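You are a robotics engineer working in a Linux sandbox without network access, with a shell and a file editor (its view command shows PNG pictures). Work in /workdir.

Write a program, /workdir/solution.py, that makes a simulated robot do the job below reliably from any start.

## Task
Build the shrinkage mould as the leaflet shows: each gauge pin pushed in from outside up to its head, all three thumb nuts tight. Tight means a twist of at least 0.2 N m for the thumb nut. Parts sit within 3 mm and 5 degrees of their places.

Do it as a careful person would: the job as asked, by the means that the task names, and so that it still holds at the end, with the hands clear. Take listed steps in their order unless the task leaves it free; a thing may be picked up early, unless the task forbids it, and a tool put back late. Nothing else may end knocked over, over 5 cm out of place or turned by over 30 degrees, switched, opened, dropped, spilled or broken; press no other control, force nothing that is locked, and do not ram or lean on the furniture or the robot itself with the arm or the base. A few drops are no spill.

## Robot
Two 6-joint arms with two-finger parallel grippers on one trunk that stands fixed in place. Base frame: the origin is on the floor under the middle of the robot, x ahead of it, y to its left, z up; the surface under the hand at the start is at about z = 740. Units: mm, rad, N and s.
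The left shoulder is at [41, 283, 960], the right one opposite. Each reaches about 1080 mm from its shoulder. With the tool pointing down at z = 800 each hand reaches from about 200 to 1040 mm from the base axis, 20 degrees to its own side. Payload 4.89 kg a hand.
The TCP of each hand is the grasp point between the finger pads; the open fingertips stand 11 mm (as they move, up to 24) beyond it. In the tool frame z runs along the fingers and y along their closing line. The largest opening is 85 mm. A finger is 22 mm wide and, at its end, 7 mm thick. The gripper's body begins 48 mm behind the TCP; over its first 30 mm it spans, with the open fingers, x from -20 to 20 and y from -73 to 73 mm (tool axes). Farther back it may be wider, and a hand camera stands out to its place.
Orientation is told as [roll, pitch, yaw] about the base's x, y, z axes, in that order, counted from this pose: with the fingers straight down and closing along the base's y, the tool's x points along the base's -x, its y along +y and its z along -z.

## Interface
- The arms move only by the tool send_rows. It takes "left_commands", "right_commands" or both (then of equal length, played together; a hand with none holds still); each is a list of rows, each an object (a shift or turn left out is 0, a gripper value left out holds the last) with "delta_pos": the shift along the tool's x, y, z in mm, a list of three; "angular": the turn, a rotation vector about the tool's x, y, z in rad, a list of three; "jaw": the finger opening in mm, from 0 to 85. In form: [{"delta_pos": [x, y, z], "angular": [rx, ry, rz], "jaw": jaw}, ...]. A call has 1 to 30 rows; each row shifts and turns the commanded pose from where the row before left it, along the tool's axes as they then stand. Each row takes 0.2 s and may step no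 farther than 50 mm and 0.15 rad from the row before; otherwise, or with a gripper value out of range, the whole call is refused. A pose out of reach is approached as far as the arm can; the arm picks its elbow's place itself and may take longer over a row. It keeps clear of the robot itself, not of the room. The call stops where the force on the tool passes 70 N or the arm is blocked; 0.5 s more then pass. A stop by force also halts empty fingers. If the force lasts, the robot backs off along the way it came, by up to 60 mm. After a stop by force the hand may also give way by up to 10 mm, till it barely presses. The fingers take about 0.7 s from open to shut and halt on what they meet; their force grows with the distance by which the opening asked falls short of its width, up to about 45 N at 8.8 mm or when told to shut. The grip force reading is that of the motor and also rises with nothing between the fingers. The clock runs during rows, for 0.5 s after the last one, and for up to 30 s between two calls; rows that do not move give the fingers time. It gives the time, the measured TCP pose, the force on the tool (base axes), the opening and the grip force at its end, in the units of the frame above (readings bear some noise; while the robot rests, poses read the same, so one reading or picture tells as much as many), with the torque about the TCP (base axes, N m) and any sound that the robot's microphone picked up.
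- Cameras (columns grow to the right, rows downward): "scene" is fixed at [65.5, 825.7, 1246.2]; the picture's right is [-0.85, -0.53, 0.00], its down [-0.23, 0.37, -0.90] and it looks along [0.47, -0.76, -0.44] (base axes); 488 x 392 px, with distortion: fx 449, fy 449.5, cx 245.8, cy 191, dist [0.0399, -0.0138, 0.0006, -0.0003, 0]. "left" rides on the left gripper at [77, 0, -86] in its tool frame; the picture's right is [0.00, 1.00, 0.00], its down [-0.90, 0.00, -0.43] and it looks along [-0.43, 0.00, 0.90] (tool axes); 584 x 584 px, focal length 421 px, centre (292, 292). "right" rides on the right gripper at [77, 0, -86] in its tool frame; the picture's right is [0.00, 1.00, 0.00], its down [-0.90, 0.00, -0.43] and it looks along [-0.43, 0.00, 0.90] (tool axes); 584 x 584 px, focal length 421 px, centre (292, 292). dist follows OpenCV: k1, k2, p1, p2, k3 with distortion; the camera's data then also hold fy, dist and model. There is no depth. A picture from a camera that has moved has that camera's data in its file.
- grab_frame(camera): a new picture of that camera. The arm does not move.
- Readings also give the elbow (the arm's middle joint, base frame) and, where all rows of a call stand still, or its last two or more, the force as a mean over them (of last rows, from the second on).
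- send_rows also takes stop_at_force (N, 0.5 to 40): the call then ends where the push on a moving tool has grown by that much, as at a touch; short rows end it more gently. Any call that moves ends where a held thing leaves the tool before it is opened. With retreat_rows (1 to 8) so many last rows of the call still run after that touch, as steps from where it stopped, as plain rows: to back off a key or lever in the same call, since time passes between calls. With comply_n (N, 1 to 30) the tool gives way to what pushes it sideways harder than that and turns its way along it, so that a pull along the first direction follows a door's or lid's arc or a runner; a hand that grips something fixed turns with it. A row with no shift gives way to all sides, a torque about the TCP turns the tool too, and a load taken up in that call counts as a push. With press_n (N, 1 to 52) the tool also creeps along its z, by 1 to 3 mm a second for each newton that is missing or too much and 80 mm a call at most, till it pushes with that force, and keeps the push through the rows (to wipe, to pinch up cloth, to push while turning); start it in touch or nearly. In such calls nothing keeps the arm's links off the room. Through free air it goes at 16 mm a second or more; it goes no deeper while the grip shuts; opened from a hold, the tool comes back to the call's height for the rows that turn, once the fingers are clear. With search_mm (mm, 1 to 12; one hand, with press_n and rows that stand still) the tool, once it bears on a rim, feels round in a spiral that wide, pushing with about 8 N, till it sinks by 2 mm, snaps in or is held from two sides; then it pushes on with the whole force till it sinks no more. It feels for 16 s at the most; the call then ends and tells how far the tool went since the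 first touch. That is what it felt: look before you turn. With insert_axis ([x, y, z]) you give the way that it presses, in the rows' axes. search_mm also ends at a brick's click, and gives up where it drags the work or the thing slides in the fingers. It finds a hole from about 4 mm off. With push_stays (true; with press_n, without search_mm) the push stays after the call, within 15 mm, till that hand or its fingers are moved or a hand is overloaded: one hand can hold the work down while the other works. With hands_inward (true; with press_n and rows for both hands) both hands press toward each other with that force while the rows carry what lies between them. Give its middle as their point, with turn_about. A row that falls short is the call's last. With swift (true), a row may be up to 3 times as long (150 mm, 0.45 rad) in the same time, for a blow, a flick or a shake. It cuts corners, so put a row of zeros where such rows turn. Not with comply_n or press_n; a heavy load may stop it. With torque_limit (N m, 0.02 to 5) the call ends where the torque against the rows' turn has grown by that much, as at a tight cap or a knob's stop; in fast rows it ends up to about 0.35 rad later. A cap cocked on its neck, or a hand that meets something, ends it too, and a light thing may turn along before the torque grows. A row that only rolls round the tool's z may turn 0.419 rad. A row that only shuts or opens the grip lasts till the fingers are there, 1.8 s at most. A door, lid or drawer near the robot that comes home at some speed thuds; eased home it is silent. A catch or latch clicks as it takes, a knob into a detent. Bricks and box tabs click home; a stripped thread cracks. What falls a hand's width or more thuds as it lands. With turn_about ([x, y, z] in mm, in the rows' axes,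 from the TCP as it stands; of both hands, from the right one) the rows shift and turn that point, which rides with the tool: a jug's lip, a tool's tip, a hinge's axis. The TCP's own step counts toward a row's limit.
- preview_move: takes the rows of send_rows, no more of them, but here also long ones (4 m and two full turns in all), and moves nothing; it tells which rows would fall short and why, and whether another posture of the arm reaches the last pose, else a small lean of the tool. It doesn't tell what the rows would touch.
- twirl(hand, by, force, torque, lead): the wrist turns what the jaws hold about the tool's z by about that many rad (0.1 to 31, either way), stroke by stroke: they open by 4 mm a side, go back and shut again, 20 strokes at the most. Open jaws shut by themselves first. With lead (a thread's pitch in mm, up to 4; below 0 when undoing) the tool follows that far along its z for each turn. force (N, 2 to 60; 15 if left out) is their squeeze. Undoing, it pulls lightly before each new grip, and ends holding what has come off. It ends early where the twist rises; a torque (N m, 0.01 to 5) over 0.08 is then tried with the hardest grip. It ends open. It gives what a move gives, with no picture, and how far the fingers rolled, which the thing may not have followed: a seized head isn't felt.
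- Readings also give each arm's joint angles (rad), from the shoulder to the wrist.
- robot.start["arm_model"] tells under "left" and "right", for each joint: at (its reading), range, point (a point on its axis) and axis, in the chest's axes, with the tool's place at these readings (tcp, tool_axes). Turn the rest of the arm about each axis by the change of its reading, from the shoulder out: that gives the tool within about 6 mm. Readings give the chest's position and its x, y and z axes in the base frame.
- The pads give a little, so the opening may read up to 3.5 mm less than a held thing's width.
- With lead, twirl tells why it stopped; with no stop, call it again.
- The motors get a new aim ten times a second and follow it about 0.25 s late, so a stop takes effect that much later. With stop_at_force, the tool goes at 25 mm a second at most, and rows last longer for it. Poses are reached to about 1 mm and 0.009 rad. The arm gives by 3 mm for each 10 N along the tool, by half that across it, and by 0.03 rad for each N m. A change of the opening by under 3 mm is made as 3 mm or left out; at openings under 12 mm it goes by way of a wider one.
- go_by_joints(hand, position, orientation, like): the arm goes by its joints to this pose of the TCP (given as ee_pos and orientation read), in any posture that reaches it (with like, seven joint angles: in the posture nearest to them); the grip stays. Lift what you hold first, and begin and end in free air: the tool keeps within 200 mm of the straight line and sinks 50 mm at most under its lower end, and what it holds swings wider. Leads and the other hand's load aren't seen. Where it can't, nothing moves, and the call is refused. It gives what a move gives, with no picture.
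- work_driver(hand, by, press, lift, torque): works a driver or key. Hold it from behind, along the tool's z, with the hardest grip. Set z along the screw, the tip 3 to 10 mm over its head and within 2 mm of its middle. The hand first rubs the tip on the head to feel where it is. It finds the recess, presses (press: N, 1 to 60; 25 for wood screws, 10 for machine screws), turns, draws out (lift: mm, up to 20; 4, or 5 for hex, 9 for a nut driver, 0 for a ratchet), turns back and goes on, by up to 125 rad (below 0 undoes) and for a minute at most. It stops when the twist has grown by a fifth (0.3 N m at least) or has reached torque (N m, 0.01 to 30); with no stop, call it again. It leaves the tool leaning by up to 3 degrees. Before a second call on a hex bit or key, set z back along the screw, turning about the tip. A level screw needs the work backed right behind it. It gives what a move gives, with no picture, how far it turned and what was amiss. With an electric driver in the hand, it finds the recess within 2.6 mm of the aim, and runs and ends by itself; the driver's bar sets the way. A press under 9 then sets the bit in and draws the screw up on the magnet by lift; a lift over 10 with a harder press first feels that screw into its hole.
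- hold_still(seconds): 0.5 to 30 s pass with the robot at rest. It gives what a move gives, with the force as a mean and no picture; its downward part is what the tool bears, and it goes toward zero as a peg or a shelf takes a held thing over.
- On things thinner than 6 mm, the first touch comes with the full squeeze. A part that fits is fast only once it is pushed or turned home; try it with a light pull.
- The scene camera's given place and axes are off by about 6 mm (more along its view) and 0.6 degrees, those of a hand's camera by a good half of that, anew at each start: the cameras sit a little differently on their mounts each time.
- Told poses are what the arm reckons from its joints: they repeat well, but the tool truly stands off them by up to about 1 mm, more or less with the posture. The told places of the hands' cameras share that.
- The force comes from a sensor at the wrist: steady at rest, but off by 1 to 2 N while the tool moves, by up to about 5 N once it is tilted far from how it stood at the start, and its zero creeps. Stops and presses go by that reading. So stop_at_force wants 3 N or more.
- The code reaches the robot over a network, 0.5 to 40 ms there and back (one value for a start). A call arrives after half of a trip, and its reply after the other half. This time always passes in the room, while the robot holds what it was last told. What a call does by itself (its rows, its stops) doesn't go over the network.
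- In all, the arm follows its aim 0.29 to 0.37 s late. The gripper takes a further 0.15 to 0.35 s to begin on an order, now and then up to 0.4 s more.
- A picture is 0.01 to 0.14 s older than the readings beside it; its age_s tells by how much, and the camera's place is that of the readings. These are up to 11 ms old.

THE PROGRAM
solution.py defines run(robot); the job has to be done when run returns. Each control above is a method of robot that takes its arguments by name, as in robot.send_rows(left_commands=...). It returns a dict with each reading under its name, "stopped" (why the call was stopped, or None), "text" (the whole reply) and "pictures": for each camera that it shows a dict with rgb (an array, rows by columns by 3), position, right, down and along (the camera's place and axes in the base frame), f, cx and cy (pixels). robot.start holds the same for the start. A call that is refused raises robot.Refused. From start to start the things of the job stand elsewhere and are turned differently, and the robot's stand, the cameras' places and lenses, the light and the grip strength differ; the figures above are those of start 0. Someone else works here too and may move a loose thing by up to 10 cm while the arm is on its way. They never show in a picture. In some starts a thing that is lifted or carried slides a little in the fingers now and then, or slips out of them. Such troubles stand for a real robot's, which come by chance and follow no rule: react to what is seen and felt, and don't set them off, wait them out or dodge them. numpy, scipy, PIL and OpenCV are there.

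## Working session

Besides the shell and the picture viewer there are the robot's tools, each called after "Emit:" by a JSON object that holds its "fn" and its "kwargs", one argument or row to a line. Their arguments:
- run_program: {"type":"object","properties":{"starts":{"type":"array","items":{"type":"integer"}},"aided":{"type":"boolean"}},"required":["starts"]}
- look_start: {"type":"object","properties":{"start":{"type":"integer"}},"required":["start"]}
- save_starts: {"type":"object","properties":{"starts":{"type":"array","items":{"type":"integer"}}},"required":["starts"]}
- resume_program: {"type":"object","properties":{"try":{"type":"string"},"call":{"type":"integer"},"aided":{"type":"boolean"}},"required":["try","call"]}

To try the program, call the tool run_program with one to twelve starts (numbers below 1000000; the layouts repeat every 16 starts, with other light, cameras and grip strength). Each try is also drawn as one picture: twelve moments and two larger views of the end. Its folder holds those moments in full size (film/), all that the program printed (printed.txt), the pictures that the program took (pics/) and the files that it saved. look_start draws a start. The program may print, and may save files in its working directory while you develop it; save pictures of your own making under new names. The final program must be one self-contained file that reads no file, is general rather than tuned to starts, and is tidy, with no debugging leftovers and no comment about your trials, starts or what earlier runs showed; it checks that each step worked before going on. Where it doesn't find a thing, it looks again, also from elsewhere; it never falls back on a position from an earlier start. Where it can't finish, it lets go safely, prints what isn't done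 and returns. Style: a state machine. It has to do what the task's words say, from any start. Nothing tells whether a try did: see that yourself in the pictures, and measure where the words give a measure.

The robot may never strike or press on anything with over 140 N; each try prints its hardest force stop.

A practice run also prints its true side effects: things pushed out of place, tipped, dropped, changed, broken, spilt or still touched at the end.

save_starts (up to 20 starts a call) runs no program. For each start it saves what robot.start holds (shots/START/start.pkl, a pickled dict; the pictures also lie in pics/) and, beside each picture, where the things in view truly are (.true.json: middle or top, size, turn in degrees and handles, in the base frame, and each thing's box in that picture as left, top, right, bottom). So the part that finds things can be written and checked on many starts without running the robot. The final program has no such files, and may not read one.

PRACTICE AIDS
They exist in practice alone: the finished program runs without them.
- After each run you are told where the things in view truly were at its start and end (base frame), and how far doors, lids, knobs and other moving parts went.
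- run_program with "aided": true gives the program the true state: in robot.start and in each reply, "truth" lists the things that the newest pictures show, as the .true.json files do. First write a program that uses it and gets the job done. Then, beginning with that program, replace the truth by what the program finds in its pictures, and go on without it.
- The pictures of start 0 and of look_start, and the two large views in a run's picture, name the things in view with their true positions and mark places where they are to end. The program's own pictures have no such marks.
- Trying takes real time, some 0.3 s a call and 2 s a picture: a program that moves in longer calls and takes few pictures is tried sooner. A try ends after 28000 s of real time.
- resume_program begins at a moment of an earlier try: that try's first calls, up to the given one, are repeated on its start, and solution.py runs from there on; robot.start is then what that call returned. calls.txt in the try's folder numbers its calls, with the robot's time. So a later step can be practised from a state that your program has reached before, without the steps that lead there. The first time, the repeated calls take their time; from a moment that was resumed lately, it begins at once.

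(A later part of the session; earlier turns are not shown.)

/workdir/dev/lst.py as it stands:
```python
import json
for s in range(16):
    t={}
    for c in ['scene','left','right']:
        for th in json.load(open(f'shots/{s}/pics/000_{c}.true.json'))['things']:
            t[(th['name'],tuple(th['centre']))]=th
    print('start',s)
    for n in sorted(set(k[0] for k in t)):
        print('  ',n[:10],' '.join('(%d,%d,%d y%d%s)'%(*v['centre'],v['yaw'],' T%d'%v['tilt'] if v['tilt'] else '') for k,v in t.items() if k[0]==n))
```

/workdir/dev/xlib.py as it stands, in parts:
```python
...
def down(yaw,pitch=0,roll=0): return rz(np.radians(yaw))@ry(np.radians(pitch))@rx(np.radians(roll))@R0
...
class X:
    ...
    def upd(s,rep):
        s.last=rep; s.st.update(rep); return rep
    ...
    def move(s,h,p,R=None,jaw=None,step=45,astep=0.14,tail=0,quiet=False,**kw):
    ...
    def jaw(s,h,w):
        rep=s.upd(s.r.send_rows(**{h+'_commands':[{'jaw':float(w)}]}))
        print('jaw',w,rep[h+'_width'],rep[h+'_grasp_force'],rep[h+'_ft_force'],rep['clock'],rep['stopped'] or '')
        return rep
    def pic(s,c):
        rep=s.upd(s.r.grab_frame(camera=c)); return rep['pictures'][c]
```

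Emit:
{"fn": "run_program", "kwargs": {
  "starts": [0],
  "aided": true
}}

```text
start 0: the program ran to its end; ended at 51 s after 38 calls; force stops 0; side effects: none; picture: runs/003_start0/film.png
truly, at the start (base frame, mm): mould base middle [507.0, -3.0, 778.0], turned -172.0 degrees; mould wall middle [576.0, -309.0, 768.0], turned -94.0 degrees; mould wall middle [847.0, -343.0, 760.0], turned -29.0 degrees; mould wall middle [660.0, -308.0, 768.0], turned -88.0 degrees; mould wall middle [698.0, -301.0, 768.0], turned -94.0 degrees; end block middle [482.0, -211.0, 760.0], turned 148.0 degrees; gauge pin middle [805.0, 371.0, 748.0], turned -152.0 degrees; end block middle [688.0, 69.0, 760.0], turned -166.0 degrees; gauge pin middle [539.0, 380.0, 748.0], turned -115.0 degrees; end block middle [388.0, -506.0, 760.0], turned -177.0 degrees; gauge pin middle [504.0, 472.0, 748.0], turned 7.0 degrees; end block middle [569.0, -443.0, 760.0], turned 10.0 degrees; gauge pin middle [366.0, -195.0, 748.0], turned 69.0 degrees; end block middle [651.0, -486.0, 760.0], turned 72.0 degrees; gauge pin middle [444.0, -416.0, 761.0], turned 0.0 degrees; end block middle [465.0, -459.0, 760.0], turned 112.0 degrees
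truly, at the end (base frame, mm): mould base middle [507.0, -3.0, 778.0], turned -172.0 degrees; mould wall middle [576.0, -309.0, 768.0], turned -94.0 degrees; mould wall middle [847.0, -343.0, 760.0], turned -29.0 degrees; mould wall middle [660.0, -308.0, 768.0], turned -88.0 degrees; mould wall middle [698.0, -301.0, 768.0], turned -94.0 degrees; end block middle [482.0, -211.0, 760.0], turned 148.0 degrees; gauge pin middle [805.0, 371.0, 748.0], turned -152.0 degrees; end block middle [688.0, 69.0, 760.0], turned -166.0 degrees; gauge pin middle [539.0, 380.0, 748.0], turned -115.0 degrees; end block middle [388.0, -506.0, 760.0], turned -177.0 degrees; gauge pin middle [504.0, 472.0, 748.0], turned 7.0 degrees; end block middle [569.0, -443.0, 760.0], turned 10.0 degrees; gauge pin middle [366.0, -195.0, 748.0], turned 69.0 degrees; end block middle [651.0, -486.0, 760.0], turned 72.0 degrees; gauge pin middle [444.0, -416.0, 761.0], turned 0.0 degrees; end block middle [465.0, -459.0, 760.0], turned 112.0 degrees
5671387
move left [745. 140. 905.] err [ 0.6 -0.2 -0.3] [ 0.002 -0.005  0.001] F [1.8, 0.8, 0.9] w 85.3 t 5.5 
move left [740.  20. 985.] err [-0.3  0.5  0.6] [-0.004  0.002  0.002] F [1.3, 1.4, 0.7] w 85.3 t 7.5 
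taken 0.4163799285888672
move left [745.  20. 905.] err [ 0.4  0.3 -0.4] [ 0.002  0.002 -0.004] F [1.3, 1.6, 1.2] w 85.3 t 9.1 
move left [740. -90. 985.] err [-0.1 -0.7  0.4] [ 0.002  0.002 -0.004] F [1.5, 1.5, 0.6] w 85.3 t 11.0 
taken 0.7030682563781738
move left [745. -90. 905.] err [ 0.   0.5 -0.4] [ 0.002 -0.     0.006] F [1.3, 1.2, 0.7] w 85.3 t 12.6 
move left [ 650.    0. 1000.] err [0.1 0.5 0.2] [0.    0.    0.002] F [0.1, 0.1, 0.1] w 85.3 t 14.5 
move left [507.  -3. 960.] err [-0.6  0.1 -0.9] [-0.    -0.003 -0.007] F [0.2, -0.2, 0.1] w 85.3 t 16.4 
[0.539, 0.34, 0.0, 1.651, 1.993, 1.573, 0.532]
move left [507.  -3. 900.] err [0.8 0.3 0.3] [-0.005  0.002 -0.   ] F [-0.4, -1.0, 0.8] w 85.3 t 18.2 
[0.473, 0.531, 0.0, 1.482, 1.7, 1.41, 0.447]
move left [507.  -3. 900.] err [-0.8 -0.1  0.2] [ 0.004 -0.005  0.002] F [0.2, -1.3, -0.1] w 85.3 t 21.8 
[0.412, 0.34, 0.0, 1.915, 2.402, 1.257, 2.007]
move left [507. 100. 860.] err [  0.6 -67.5  27. ] [-0.003 -0.363 -2.068] F [0.3, -1.0, 0.1] w 85.3 t 24.2 
[0.41, 0.305, 0.0, 2.03, 2.58, 1.393, 3.058]
move left [450.  -3. 850.] err [-0.3  0.1 -0.5] [-0.     0.001  0.007] F [1.1, 1.5, 0.3] w 85.3 t 29.3 
[0.684, 0.387, 0.0, 2.066, 2.726, 1.789, 0.661]
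move left [610. 260. 900.] err [ 0.8 -0.5  0.2] [-0.003 -0.001 -0.001] F [-0.8, -1.5, 0.2] w 85.3 t 31.9 
[0.04, 0.476, 0.0, 1.56, 1.689, 1.553, 0.037]
move left [600. 260. 850.] err [-0.1 -0.2 -0.4] [ 0.004 -0.002 -0.005] F [0.4, -0.3, 0.4] w 85.3 t 35.5 
[-0.028, 0.363, 0.0, 1.963, 2.321, 1.4, -1.604]
move left [650. 420. 800.] err [-0.2  0.1 -0.3] [ 0.     0.    -0.002] F [0.0, -0.6, 0.2] w 85.3 t 39.0 
[-0.229, 0.513, 0.0, 1.883, 2.396, 1.573, -0.23]
move left [650. 420. 800.] err [0.  0.3 0.8] [-0.003  0.002 -0.001] F [-0.6, -1.6, 0.5] w 85.3 t 41.0 
[-0.197, 0.686, 0.0, 1.503, 1.756, 1.649, -0.18]
move left [650. 420. 800.] err [ 0.2  0.4 -1. ] [0.002 0.003 0.005] F [-0.3, 0.0, 0.5] w 85.3 t 44.5 
[-0.229, 0.517, 0.0, 1.88, 2.393, 1.574, -1.794]
move left [539. 380. 790.] err [-0.2 -0.3 -0.4] [ 0.003 -0.004 -0.004] F [0.5, 0.6, 0.3] w 85.3 t 48.1 
[-0.197, 0.349, 0.0, 2.213, 2.567, 1.573, -0.201]
move left [688.  69. 830.] err [1.1 0.5 0.8] [-0.003  0.004  0.005] F [-0.5, 0.4, 0.1] w 85.3 t 50.8 
[0.319, 0.709, 0.0, 1.426, 2.133, 1.567, 0.325]
```

```bash
cd /workdir; ls runs/003_start0 runs/003_start0/pics; head -50 runs/003_start0/printed.txt; head -8 runs/003_start0/calls.txt; cat runs/003_start0/pics/003_left.json
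```

```text
runs/003_start0:
calls.txt
film
film.png
pics
printed.txt
solution.py

runs/003_start0/pics:
000_left.json
000_left.png
000_right.json
000_right.png
000_scene.json
000_scene.png
003_left.json
003_left.png
006_left.json
006_left.png
008_left.json
008_left.png
010_left.json
010_left.png
013_left.json
013_left.png
015_left.json
015_left.png
019_left.json
019_left.png
021_left.json
021_left.png
024_left.json
024_left.png
026_left.json
026_left.png
029_left.json
029_left.png
031_left.json
031_left.png
034_left.json
034_left.png
036_left.json
036_left.png
039_left.json
039_left.png
041_left.json
041_left.png
044_left.json
044_left.png
046_left.json
046_left.png
move right [ 500. -420. 1050.] err [-0.2  0.6 -0.2] [ 0.    -0.005  0.   ] F [0.2, -0.5, 0.0] w 85.3 t 1.9 
clock: 1.9
left_ee_pos: [553.0, 216.1, 1040.0]
left_orientation: [0.0, 0.0, 0.0]
left_ft_force: [-0.2, 0.0, 0.1]
left_moment: [0.01, -0.03, 0.01]
left_width: 85.3
left_grasp_force: 0.2
left_joint angles: [0.138, 0.089, 0.0, 1.744, 1.834, 1.571, 0.138]
left_elbow: [96.1, 408.0, 1383.1]
right_ee_pos: [499.8, -419.4, 1049.8]
right_orientation: [0.0, -0.005, 0.0]
right_ft_force: [0.2, -0.5, 0.0]
right_moment: [0.07, 0.05, 0.02]
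right_width: 85.3
right_grasp_force: 0.0
right_joint angles: [-0.309, -0.15, 0.0, 1.95, 1.803, 1.569, -0.309]
right_elbow: [0.9, -394.0, 1379.8]
right joints allow a turn about the tool's z of: [3.316, -2.618]
chest position: [-0.1, -0.1, 960.0]
chest axes: [[1.0, -0.0001, 0.0], [0.0001, 1.0, 0.0], [0.0, 0.0, 1.0]]
dict_keys(['stopped', 'text', 'clock', 'left_ee_pos', 'left_orientation', 'left_ft_force', 'left_moment', 'left_width', 'left_grasp_force', 'left_joint angles', 'left_elbow', 'right_ee_pos', 'right_orientation', 'right_ft_force', 'right_moment', 'right_width', 'right_grasp_force', 'right_joint angles', 'right_elbow', "right joints allow a turn about the tool's z of", 'chest position', 'chest axes', 'truth', 'pictures']) dict_keys([]) 0.5420963764190674
move left [740. 140. 985.] err [-0.5  0.5  0. ] [-0.003  0.002  0.001] F [0.7, 1.0, 0.7] w 85.3 t 4.0 
taken 0.7872424125671387
move left [745. 140. 905.] err [ 0.6 -0.2 -0.3] [ 0.002 -0.005  0.001] F [1.8, 0.8, 0.9] w 85.3 t 5.5 
move left [740.  20. 985.] err [-0.3  0.5  0.6] [-0.004  0.002  0.002] F [1.3, 1.4, 0.7] w 85.3 t 7.5 
taken 0.4163799285888672
move left [745.  20. 905.] err [ 0.4  0.3 -0.4] [ 0.002  0.002 -0.004] F [1.3, 1.6, 1.2] w 85.3 t 9.1 
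move left [740. -90. 985.] err [-0.1 -0.7  0.4] [ 0.002  0.002 -0.004] F [1.5, 1.5, 0.6] w 85.3 t 11.0 
taken 0.7030682563781738
move left [745. -90. 905.] err [ 0.   0.5 -0.4] [ 0.002 -0.     0.006] F [1.3, 1.2, 0.7] w 85.3 t 12.6 
move left [ 650.    0. 1000.] err [0.1 0.5 0.2] [0.    0.    0.002] F [0.1, 0.1, 0.1] w 85.3 t 14.5 
move left [507.  -3. 960.] err [-0.6  0.1 -0.9] [-0.    -0.003 -0.007] F [0.2, -0.2, 0.1] w 85.3 t 16.4 
[0.539, 0.34, 0.0, 1.651, 1.993, 1.573, 0.532]
move left [507.  -3. 900.] err [0.8 0.3 0.3] [-0.005  0.002 -0.   ] F [-0.4, -1.0, 0.8] w 85.3 t 18.2 
[0.473, 0.531, 0.0, 1.482, 1.7, 1.41, 0.447]
move left [507.  -3. 900.] err [-0.8 -0.1  0.2] [ 0.004 -0.005  0.002] F [0.2, -1.3, -0.1] w 85.3 t 21.8 
[0.412, 0.34, 0.0, 1.915, 2.402, 1.257, 2.007]
move left [507. 100. 860.] err [  0.6 -67.5  27. ] [-0.003 -0.363 -2.068] F [0.3, -1.0, 0.1] w 85.3 t 24.2 
[0.41, 0.305, 0.0, 2.03, 2.58, 1.393, 3.058]
move left [450.  -3. 850.] err [-0.3  0.1 -0.5] [-0.     0.001  0.007] F [1.1, 1.5, 0.3] w 85.3 t 29.3 
[0.684, 0.387, 0.0, 2.066, 2.726, 1.789, 0.661]
move left [610. 260. 900.] err [ 0.8 -0.5  0.2] [-0.003 -0.001 -0.001] F [-0.8, -1.5, 0.2] w 85.3 t 31.9 
[0.04, 0.476, 0.0, 1.56, 1.689, 1.553, 0.037]
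move left [600. 260. 850.] err [-0.1 -0.2 -0.4] [ 0.004 -0.002 -0.005] F [0.4, -0.3, 0.4] w 85.3 t 35.5 
[-0.028, 0.363, 0.0, 1.963, 2.321, 1.4, -1.604]
move left [650. 420. 800.] err [-0.2  0.1 -0.3] [ 0.     0.    -0.002] F [0.0, -0.6, 0.2] w 85.3 t 39.0 
[-0.229, 0.513, 0.0, 1.883, 2.396, 1.573, -0.23]
move left [650. 420. 800.] err [0.  0.3 0.8] [-0.003  0.002 -0.001] F [-0.6, -1.6, 0.5] w 85.3 t 41.0 
[-0.197, 0.686, 0.0, 1.503, 1.756, 1.649, -0.18]
1 1.9 s send_rows
2 4.0 s send_rows
3 4.0 s grab_frame
4 5.5 s send_rows
5 5.6 s grab_frame
6 7.5 s send_rows
7 7.5 s grab_frame
8 9.1 s send_rows
{"position": [631.2, 140.8, 1024.0], "right": [-0.0006, 1.0, -0.0026], "down": [0.5959, 0.0024, 0.803], "along": [0.803, -0.001, -0.5959], "f": 420.7, "cx": 292.0, "cy": 292.0, "age_s": 0.121}
```

```bash
cd /workdir; cat > dev/tile.py <<'E'
import sys,numpy as np,cv2
# tile.py out cols scale [crop x0,y0,x1,y1|-] [rot] files
out,cols,sc,crop,rot=sys.argv[1],int(sys.argv[2]),float(sys.argv[3]),sys.argv[4],int(sys.argv[5])
ims=[]
for f in sys.argv[6:]:
    im=cv2.imread(f)
    if crop!='-':
        a=list(map(int,crop.split(','))); im=im[a[1]:a[3],a[0]:a[2]]
    im=cv2.resize(im,None,fx=sc,fy=sc,interpolation=cv2.INTER_CUBIC if sc>1 else cv2.INTER_AREA)
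    if rot: im=im[::-1,::-1].copy()
    cv2.putText(im,f.split('/')[-1][:-4],(4,16),0,0.5,(0,0,255),1)
    ims.append(im)
h=max(i.shape[0] for i in ims); w=max(i.shape[1] for i in ims)
ims=[np.pad(i,((0,h-i.shape[0]),(0,w-i.shape[1]),(0,0))) for i in ims]
while len(ims)%cols: ims.append(np.zeros_like(ims[0]))
cv2.imwrite(out,np.vstack([np.hstack(ims[i:i+cols]) for i in range(0,len(ims),cols)]))
E
P=runs/003_start0/pics; python3 dev/tile.py view/a.png 3 1.1 - 1 $P/003_left.png $P/008_left.png $P/013_left.png $P/006_left.png $P/010_left.png $P/015_left.png
python3 dev/tile.py view/b.png 3 1 - 0 $P/019_left.png $P/021_left.png $P/024_left.png $P/029_left.png $P/031_left.png $P/034_left.png $P/036_left.png $P/039_left.png $P/044_left.png
```

```text
(no output)
```

View /workdir/view/a.png

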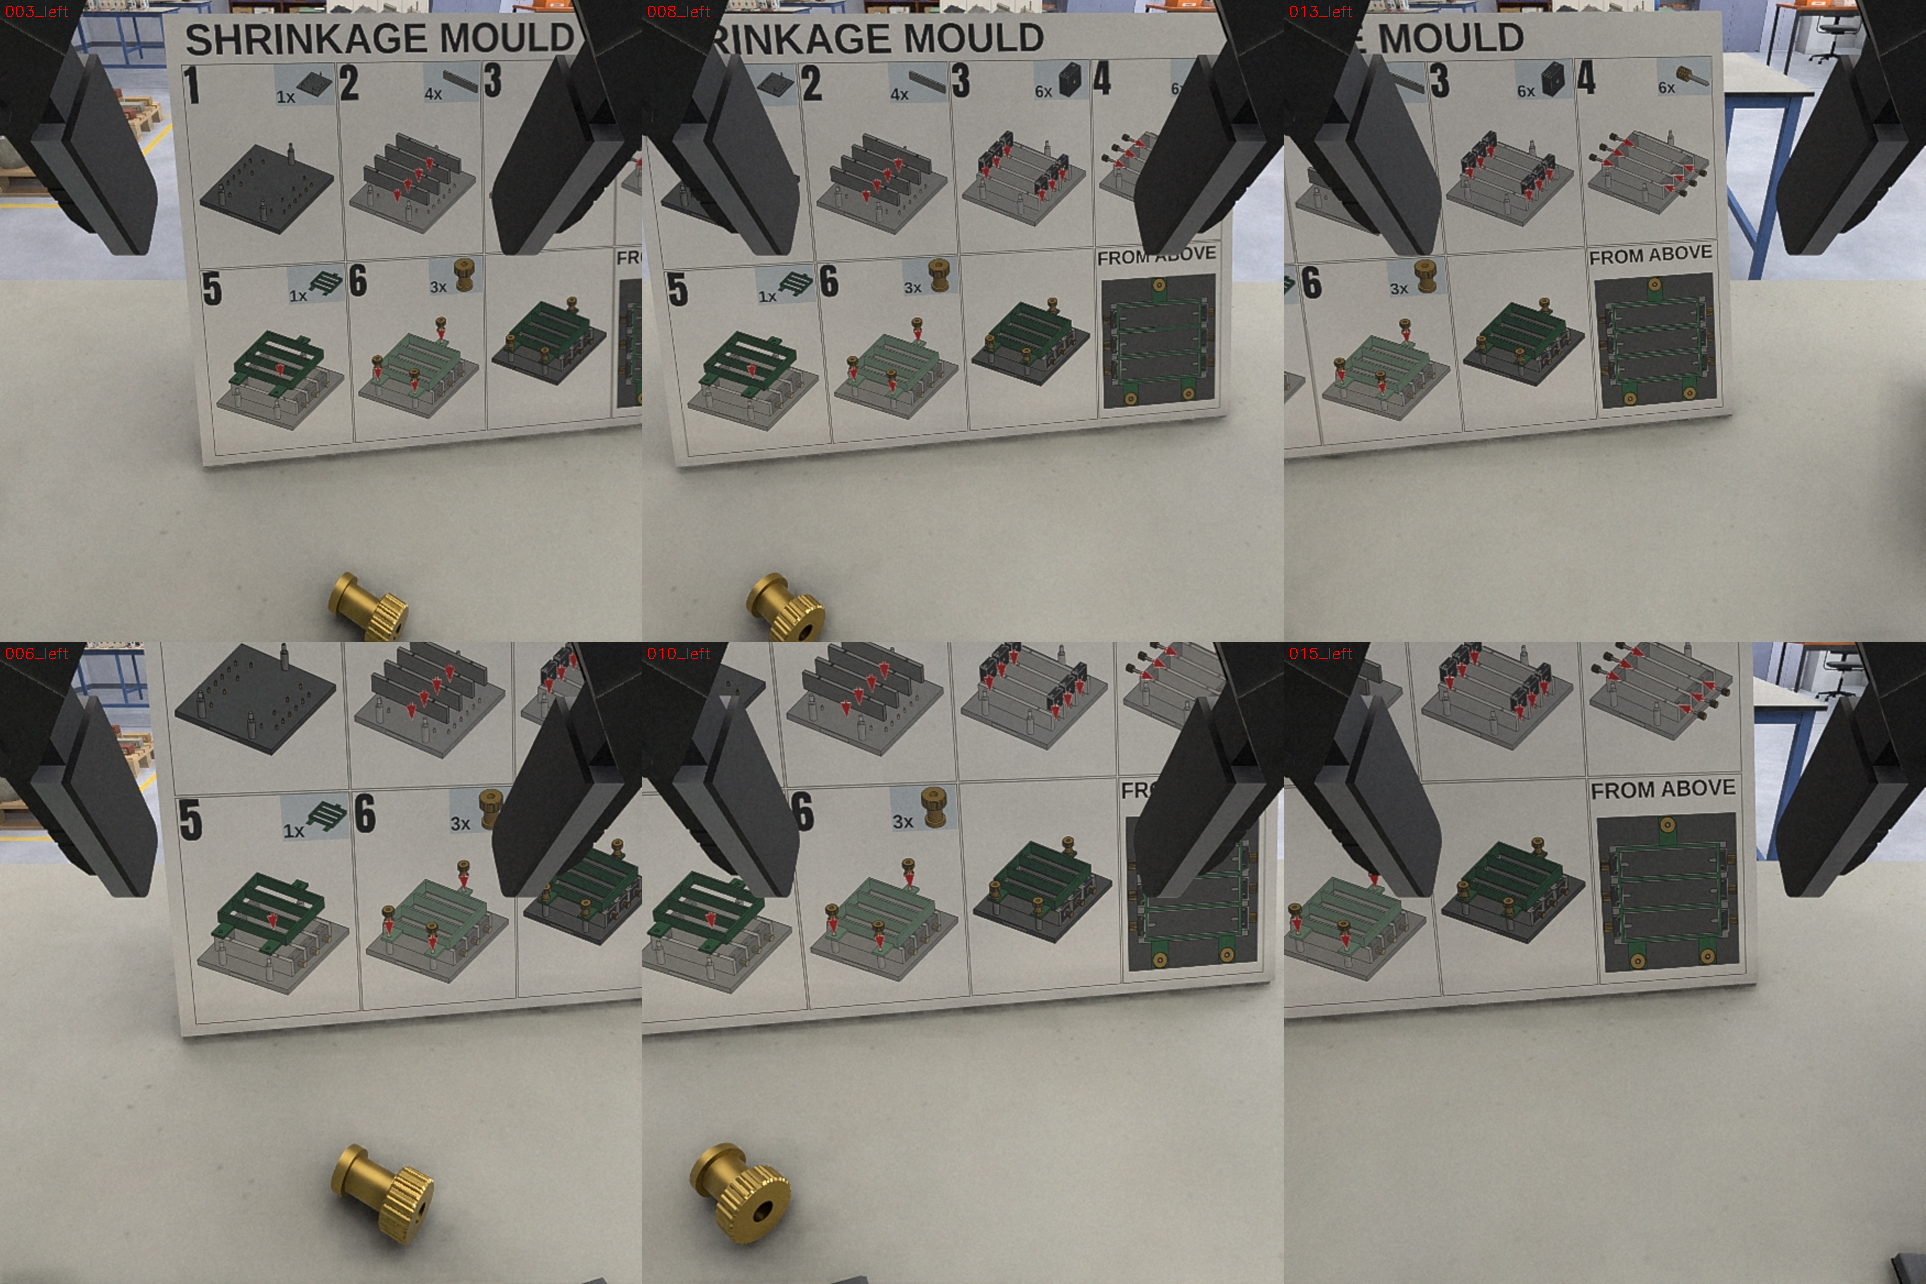

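View /workdir/view/b.png

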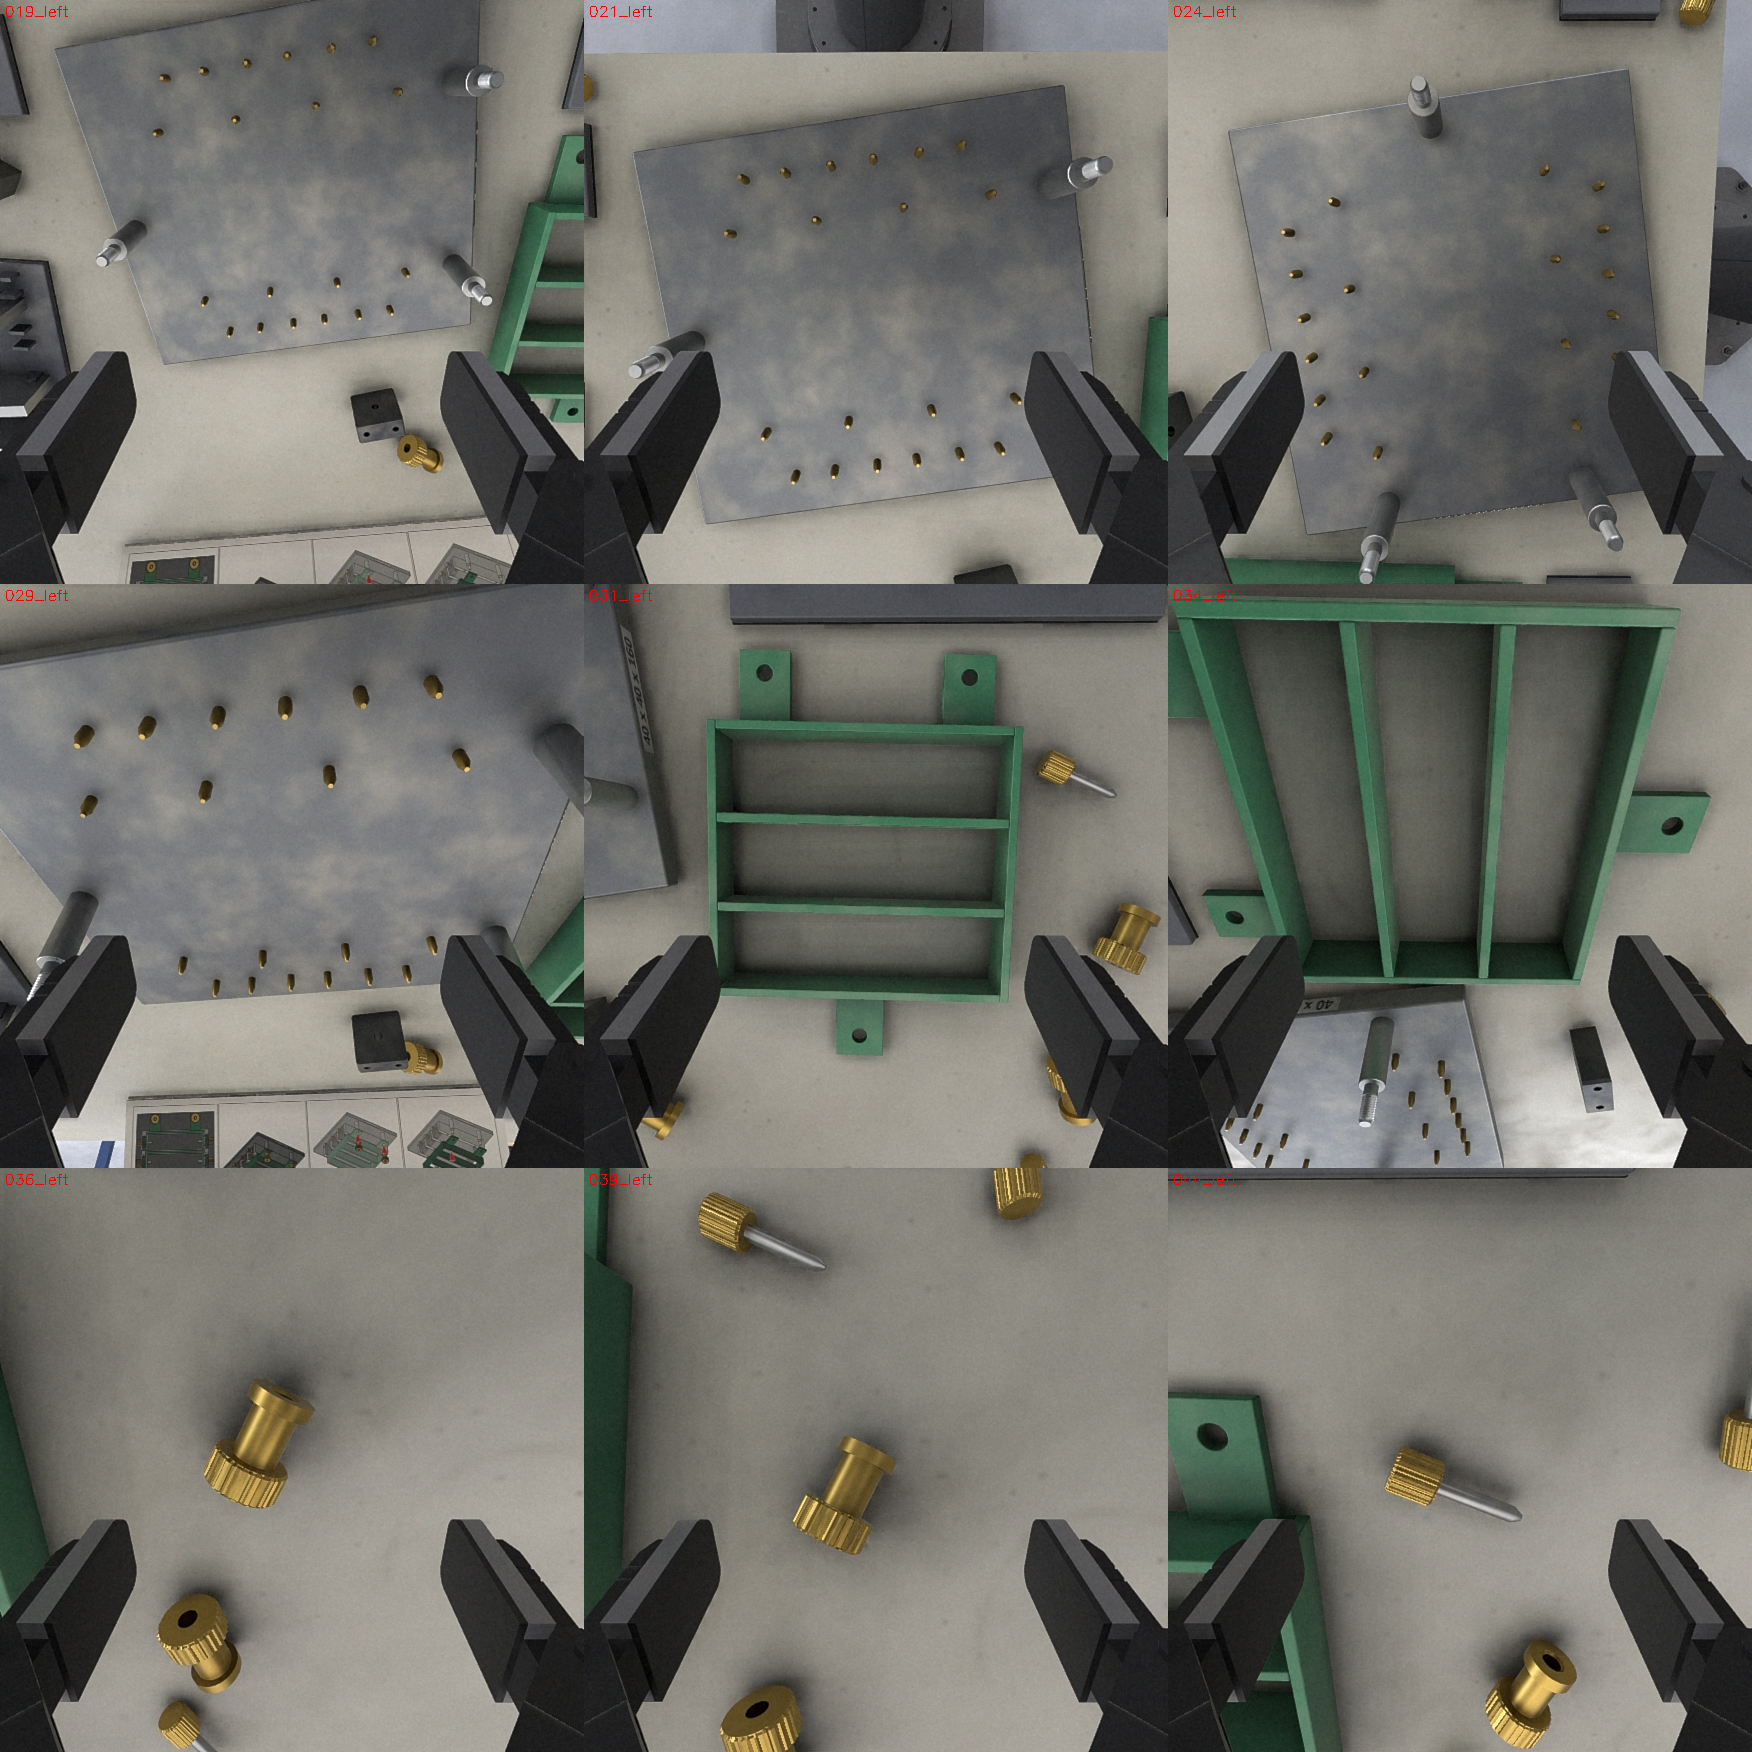

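```bash
cd /workdir
python3 - <<'E'
import cv2,numpy as np
P='runs/003_start0/pics/'
def c(f,x,y,w,h,s): return cv2.resize(cv2.imread(P+f)[y:y+h,x:x+w],None,fx=s,fy=s,interpolation=cv2.INTER_CUBIC)
a=np.hstack([c('029_left.png',260,90,120,120,4),c('029_left.png',170,350,120,120,4),c('034_left.png',150,425,120,120,4),c('021_left.png',330,120,120,120,4)])
b=np.hstack([c('046_left.png',200,190,240,240,2),c('036_left.png',170,195,160,160,3),c('044_left.png',205,230,160,160,3),c('039_left.png',180,250,160,160,3)])
cv2.imwrite('view/a.png',np.vstack([a,b]))
E
pip list 2>/dev/null | head -40; which gcc g++ cc
```

```text
which: no gcc in (/usr/local/sbin:/usr/local/bin:/usr/sbin:/usr/bin:/sbin:/bin)
which: no g++ in (/usr/local/sbin:/usr/local/bin:/usr/sbin:/usr/bin:/sbin:/bin)
which: no cc in (/usr/local/sbin:/usr/local/bin:/usr/sbin:/usr/bin:/sbin:/bin)
```

View /workdir/view/a.png

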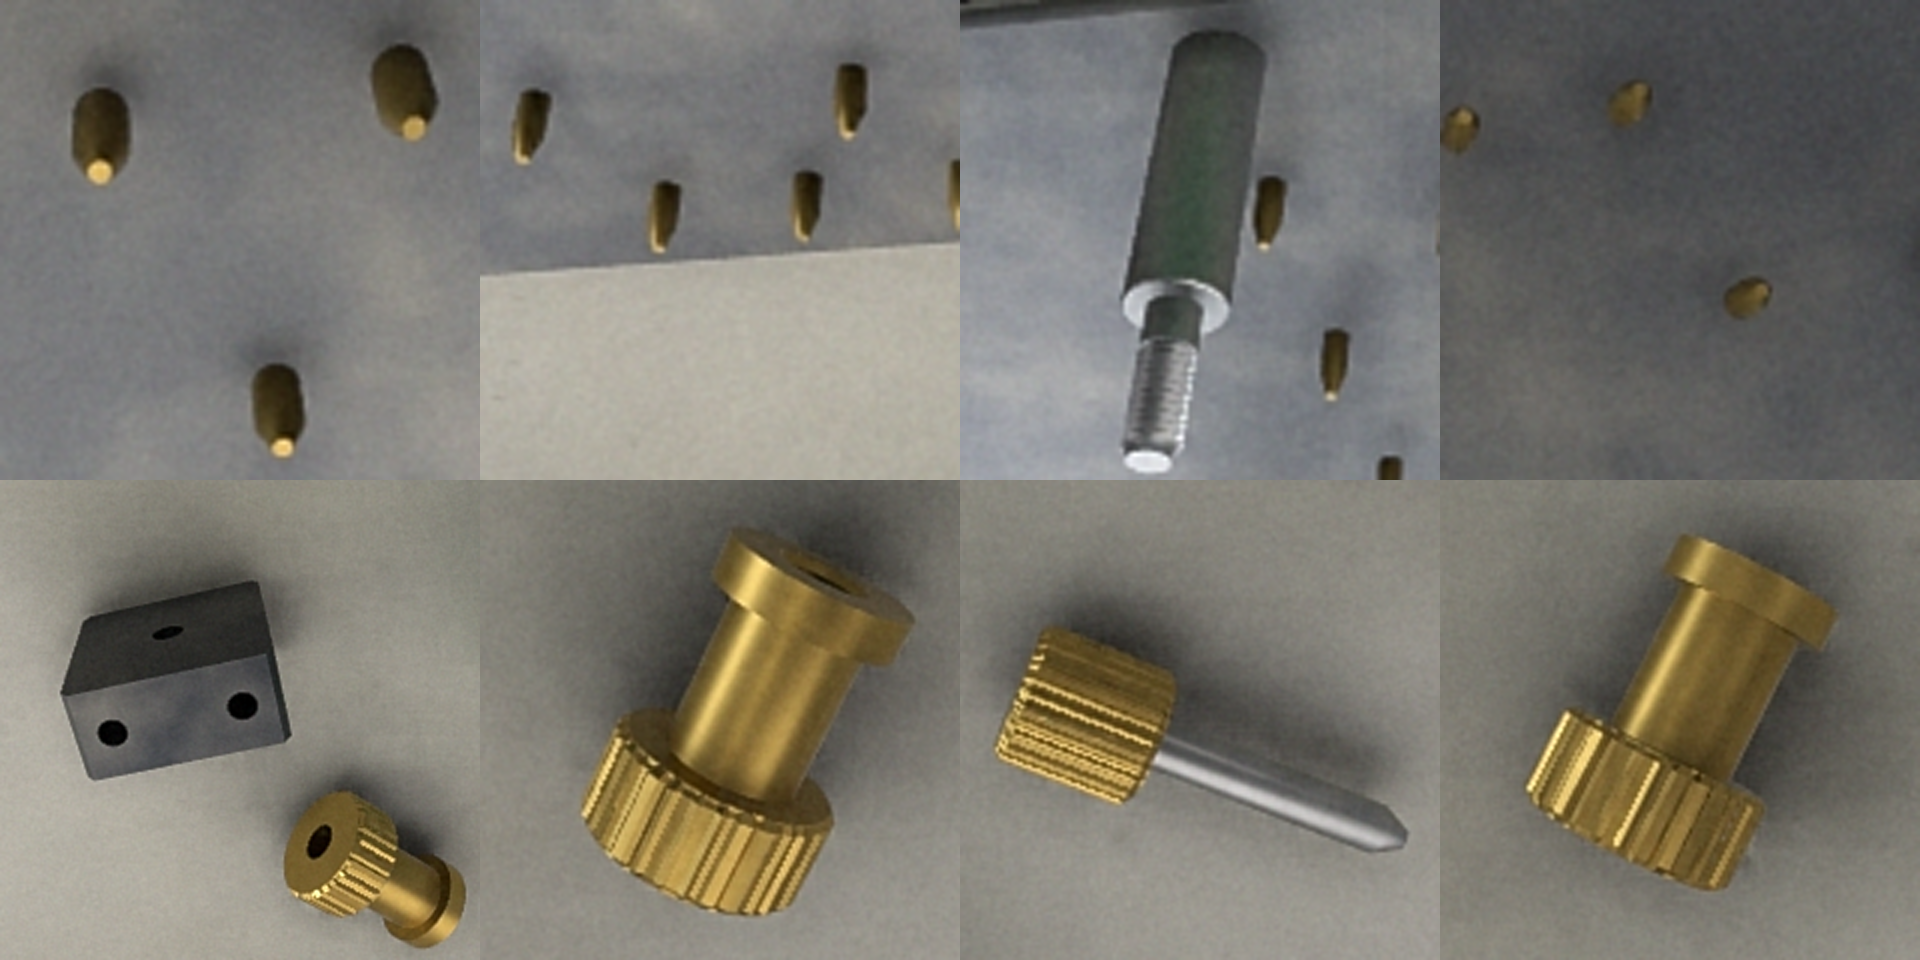

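```bash
cd /workdir; cat > dev/e2.py <<'E'
def run(robot):
    x=X(robot)
    x.move('right',[550,-100,1000],down(0),tail=2)
    # fine positioning
    for k in range(5):
        x.move('right',[550,-100,1000],down(0),tail=0)
    print('hold'); 
    for k in range(2):
        r=x.upd(robot.hold_still(seconds=0.5)); print(r['right_ee_pos'],r['right_orientation'])
    for k in range(3):
        r=x.upd(robot.send_rows(right_commands=[{}])); print('zero row',r['right_ee_pos'],r['right_orientation'])
    for k in range(5):
        r=x.upd(robot.send_rows(right_commands=[{'delta_pos':[0,0,5]}])); print('5 down',r['right_ee_pos'],r['right_orientation'])
    for k in range(5):
        r=x.upd(robot.send_rows(right_commands=[{'delta_pos':[0,0.3,0]}])); print('.3 y',r['right_ee_pos'],r['right_orientation'])
    for k in range(3):
        r=x.upd(robot.send_rows(right_commands=[{'delta_pos':[0,0,2]}]*5,stop_at_force=10)); print('10 down saf',r['right_ee_pos'],r['right_orientation'],r['clock'])
    for k in range(3):
        r=x.upd(robot.send_rows(right_commands=[{'delta_pos':[0,0,-30]}]*1)); print('30 up',r['right_ee_pos'],r['right_orientation'],r['clock'])
    # gripper profile
    x.move('right',[550,-100,1000],down(90),tail=2)
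    x.move('left',[550,100,1060],down(-90,-64.5),tail=2)
    x.pic('left')
    for w in (40,16):
        x.jaw('right',w); x.pic('left'); x.pic('right')
    x.move('right',[550,-100,1000],down(0),tail=2); x.pic('left')
    x.move('right',[550,-100,1000],down(-90),tail=2); x.pic('left')
    x.jaw('right',0); x.pic('left'); x.pic('right')
    print(robot.preview_move(right_commands=[{'delta_pos':[-700,0,0]}]))
    print(robot.preview_move(right_commands=[{'delta_pos':[-70,0,0]}]))
E
cat dev/xlib.py dev/e2.py > solution.py
```

```text
(no output)
```

Emit:
{"fn": "run_program", "kwargs": {
  "starts": [0]
}}

```text
start 0: the program ran to its end; ended at 48 s after 45 calls; force stops 0; side effects: none; picture: runs/004_start0/film.png
truly, at the start (base frame, mm): mould base middle [507.0, -3.0, 778.0], turned -172.0 degrees; mould wall middle [576.0, -309.0, 768.0], turned -94.0 degrees; mould wall middle [847.0, -343.0, 760.0], turned -29.0 degrees; mould wall middle [660.0, -308.0, 768.0], turned -88.0 degrees; mould wall middle [698.0, -301.0, 768.0], turned -94.0 degrees; end block middle [482.0, -211.0, 760.0], turned 148.0 degrees; gauge pin middle [805.0, 371.0, 748.0], turned -152.0 degrees; end block middle [688.0, 69.0, 760.0], turned -166.0 degrees; gauge pin middle [539.0, 380.0, 748.0], turned -115.0 degrees; end block middle [388.0, -506.0, 760.0], turned -177.0 degrees; gauge pin middle [504.0, 472.0, 748.0], turned 7.0 degrees; end block middle [569.0, -443.0, 760.0], turned 10.0 degrees; gauge pin middle [366.0, -195.0, 748.0], turned 69.0 degrees; end block middle [651.0, -486.0, 760.0], turned 72.0 degrees; gauge pin middle [444.0, -416.0, 761.0], turned 0.0 degrees; end block middle [465.0, -459.0, 760.0], turned 112.0 degrees
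truly, at the end (base frame, mm): mould base middle [507.0, -3.0, 778.0], turned -172.0 degrees; mould wall middle [576.0, -309.0, 768.0], turned -94.0 degrees; mould wall middle [847.0, -343.0, 760.0], turned -29.0 degrees; mould wall middle [660.0, -308.0, 768.0], turned -88.0 degrees; mould wall middle [698.0, -301.0, 768.0], turned -94.0 degrees; end block middle [482.0, -211.0, 760.0], turned 148.0 degrees; gauge pin middle [805.0, 371.0, 748.0], turned -152.0 degrees; end block middle [688.0, 69.0, 760.0], turned -166.0 degrees; gauge pin middle [539.0, 380.0, 748.0], turned -115.0 degrees; end block middle [388.0, -506.0, 760.0], turned -177.0 degrees; gauge pin middle [504.0, 472.0, 748.0], turned 7.0 degrees; end block middle [569.0, -443.0, 760.0], turned 10.0 degrees; gauge pin middle [366.0, -195.0, 748.0], turned 69.0 degrees; end block middle [651.0, -486.0, 760.0], turned 72.0 degrees; gauge pin middle [444.0, -416.0, 761.0], turned 0.0 degrees; end block middle [465.0, -459.0, 760.0], turned 112.0 degrees
move right [ 550. -100. 1000.] err [ 0.2 -0.2  0.2] [ 0.    -0.002  0.   ] F [0.4, -0.3, 0.1] w 85.3 t 2.4 
move right [ 550. -100. 1000.] err [ 0.3 -0.3  0.3] [ 0.    -0.002  0.   ] F [0.4, -0.3, 0.1] w 85.3 t 3.4 
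move right [ 550. -100. 1000.] err [-0.3  0.7  0.1] [ 0.    -0.002  0.   ] F [0.5, -0.2, 0.0] w 85.3 t 4.3 
move right [ 550. -100. 1000.] err [-0.2 -0.6 -0.6] [ 0.002  0.005 -0.   ] F [-0.4, -0.1, -0.1] w 85.3 t 5.2 
move right [ 550. -100. 1000.] err [0.6 0.2 1. ] [ 0.002  0.003 -0.   ] F [-0.2, -0.3, -0.2] w 85.3 t 6.1 
move right [ 550. -100. 1000.] err [-0.2 -0.1 -0.2] [-0.005  0.     0.   ] F [-0.1, -0.4, -0.1] w 85.3 t 7.0 
hold
[549.8, -100.1, 999.8] [-0.005, 0.0, 0.0]
[549.8, -100.1, 999.8] [-0.005, 0.0, 0.0]
zero row [549.8, -100.1, 999.8] [-0.005, 0.0, 0.0]
zero row [549.8, -100.1, 999.8] [-0.005, 0.0, 0.0]
zero row [549.8, -100.1, 999.8] [-0.005, 0.0, 0.0]
5 down [549.6, -100.3, 994.6] [-0.005, 0.0, 0.0]
5 down [549.9, -100.1, 989.7] [-0.005, 0.0, 0.0]
5 down [549.8, -100.0, 984.2] [-0.005, 0.0, 0.0]
5 down [549.9, -100.2, 979.3] [-0.005, 0.0, 0.0]
5 down [549.6, -100.4, 974.3] [-0.005, 0.0, 0.0]
.3 y [549.7, -100.4, 974.6] [-0.005, 0.0, 0.0]
.3 y [549.3, -99.3, 974.5] [-0.005, 0.0, 0.0]
.3 y [549.3, -99.3, 974.5] [-0.005, 0.0, 0.0]
.3 y [550.1, -99.0, 974.6] [-0.005, 0.0, 0.0]
.3 y [550.1, -98.9, 974.5] [-0.005, 0.0, 0.0]
10 down saf [550.2, -98.7, 964.6] [-0.005, 0.0, 0.0] 22.8
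10 down saf [550.1, -98.8, 954.4] [-0.005, 0.0, 0.0] 24.5
10 down saf [549.8, -98.7, 944.2] [-0.005, 0.0, 0.0] 26.2
30 up [549.9, -98.7, 974.1] [-0.005, 0.0, 0.0] 27.1
30 up [549.6, -99.0, 1004.4] [-0.005, -0.002, 0.0] 28.0
30 up [549.3, -98.5, 1034.6] [-0.005, 0.0, 0.0] 29.0
move right [ 550. -100. 1000.] err [ 0.2  0.7 -0.6] [ 0.002 -0.003  0.001] F [-0.1, -0.1, 0.1] w 85.3 t 32.5 
move left [ 550.  100. 1060.] err [ 0.6 -0.1  0.5] [-0.002 -0.002  0.001] F [-0.3, -3.9, 1.8] w 85.3 t 36.4 
jaw 40 40.3 0.1 [0.0, 0.0, -0.1] 38.2 
jaw 16 16.4 0.0 [0.0, -0.3, 0.0] 39.6 
move right [ 550. -100. 1000.] err [0.1 0.3 0.5] [-0.002 -0.005 -0.   ] F [-0.3, -0.4, 0.0] w 16.4 t 43.2 
move right [ 550. -100. 1000.] err [0.  0.4 1. ] [0.003 0.004 0.002] F [0.1, -0.2, -0.6] w 16.4 t 46.8 
jaw 0 0.0 33.1 [0.0, -0.3, -0.5] 48.3 
{'stopped': None, 'text': 'every row is in reach', 'every row is in reach': '', 'pictures': {}}
{'stopped': None, 'text': 'every row is in reach', 'every row is in reach': '', 'pictures': {}}
```

```bash
cd /workdir; P=runs/004_start0/pics; ls $P | grep png | tr '\n' ' '; python3 dev/tile.py view/a.png 3 1 - 1 $(ls $P/0[1-9]*_left.png) $(ls $P/0[1-9]*_right.png)
```

```text
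000_left.png 000_right.png 000_scene.png 036_left.png 038_left.png 039_right.png 041_left.png 042_right.png 045_left.png 047_left.png 050_left.png 051_right.png 
```

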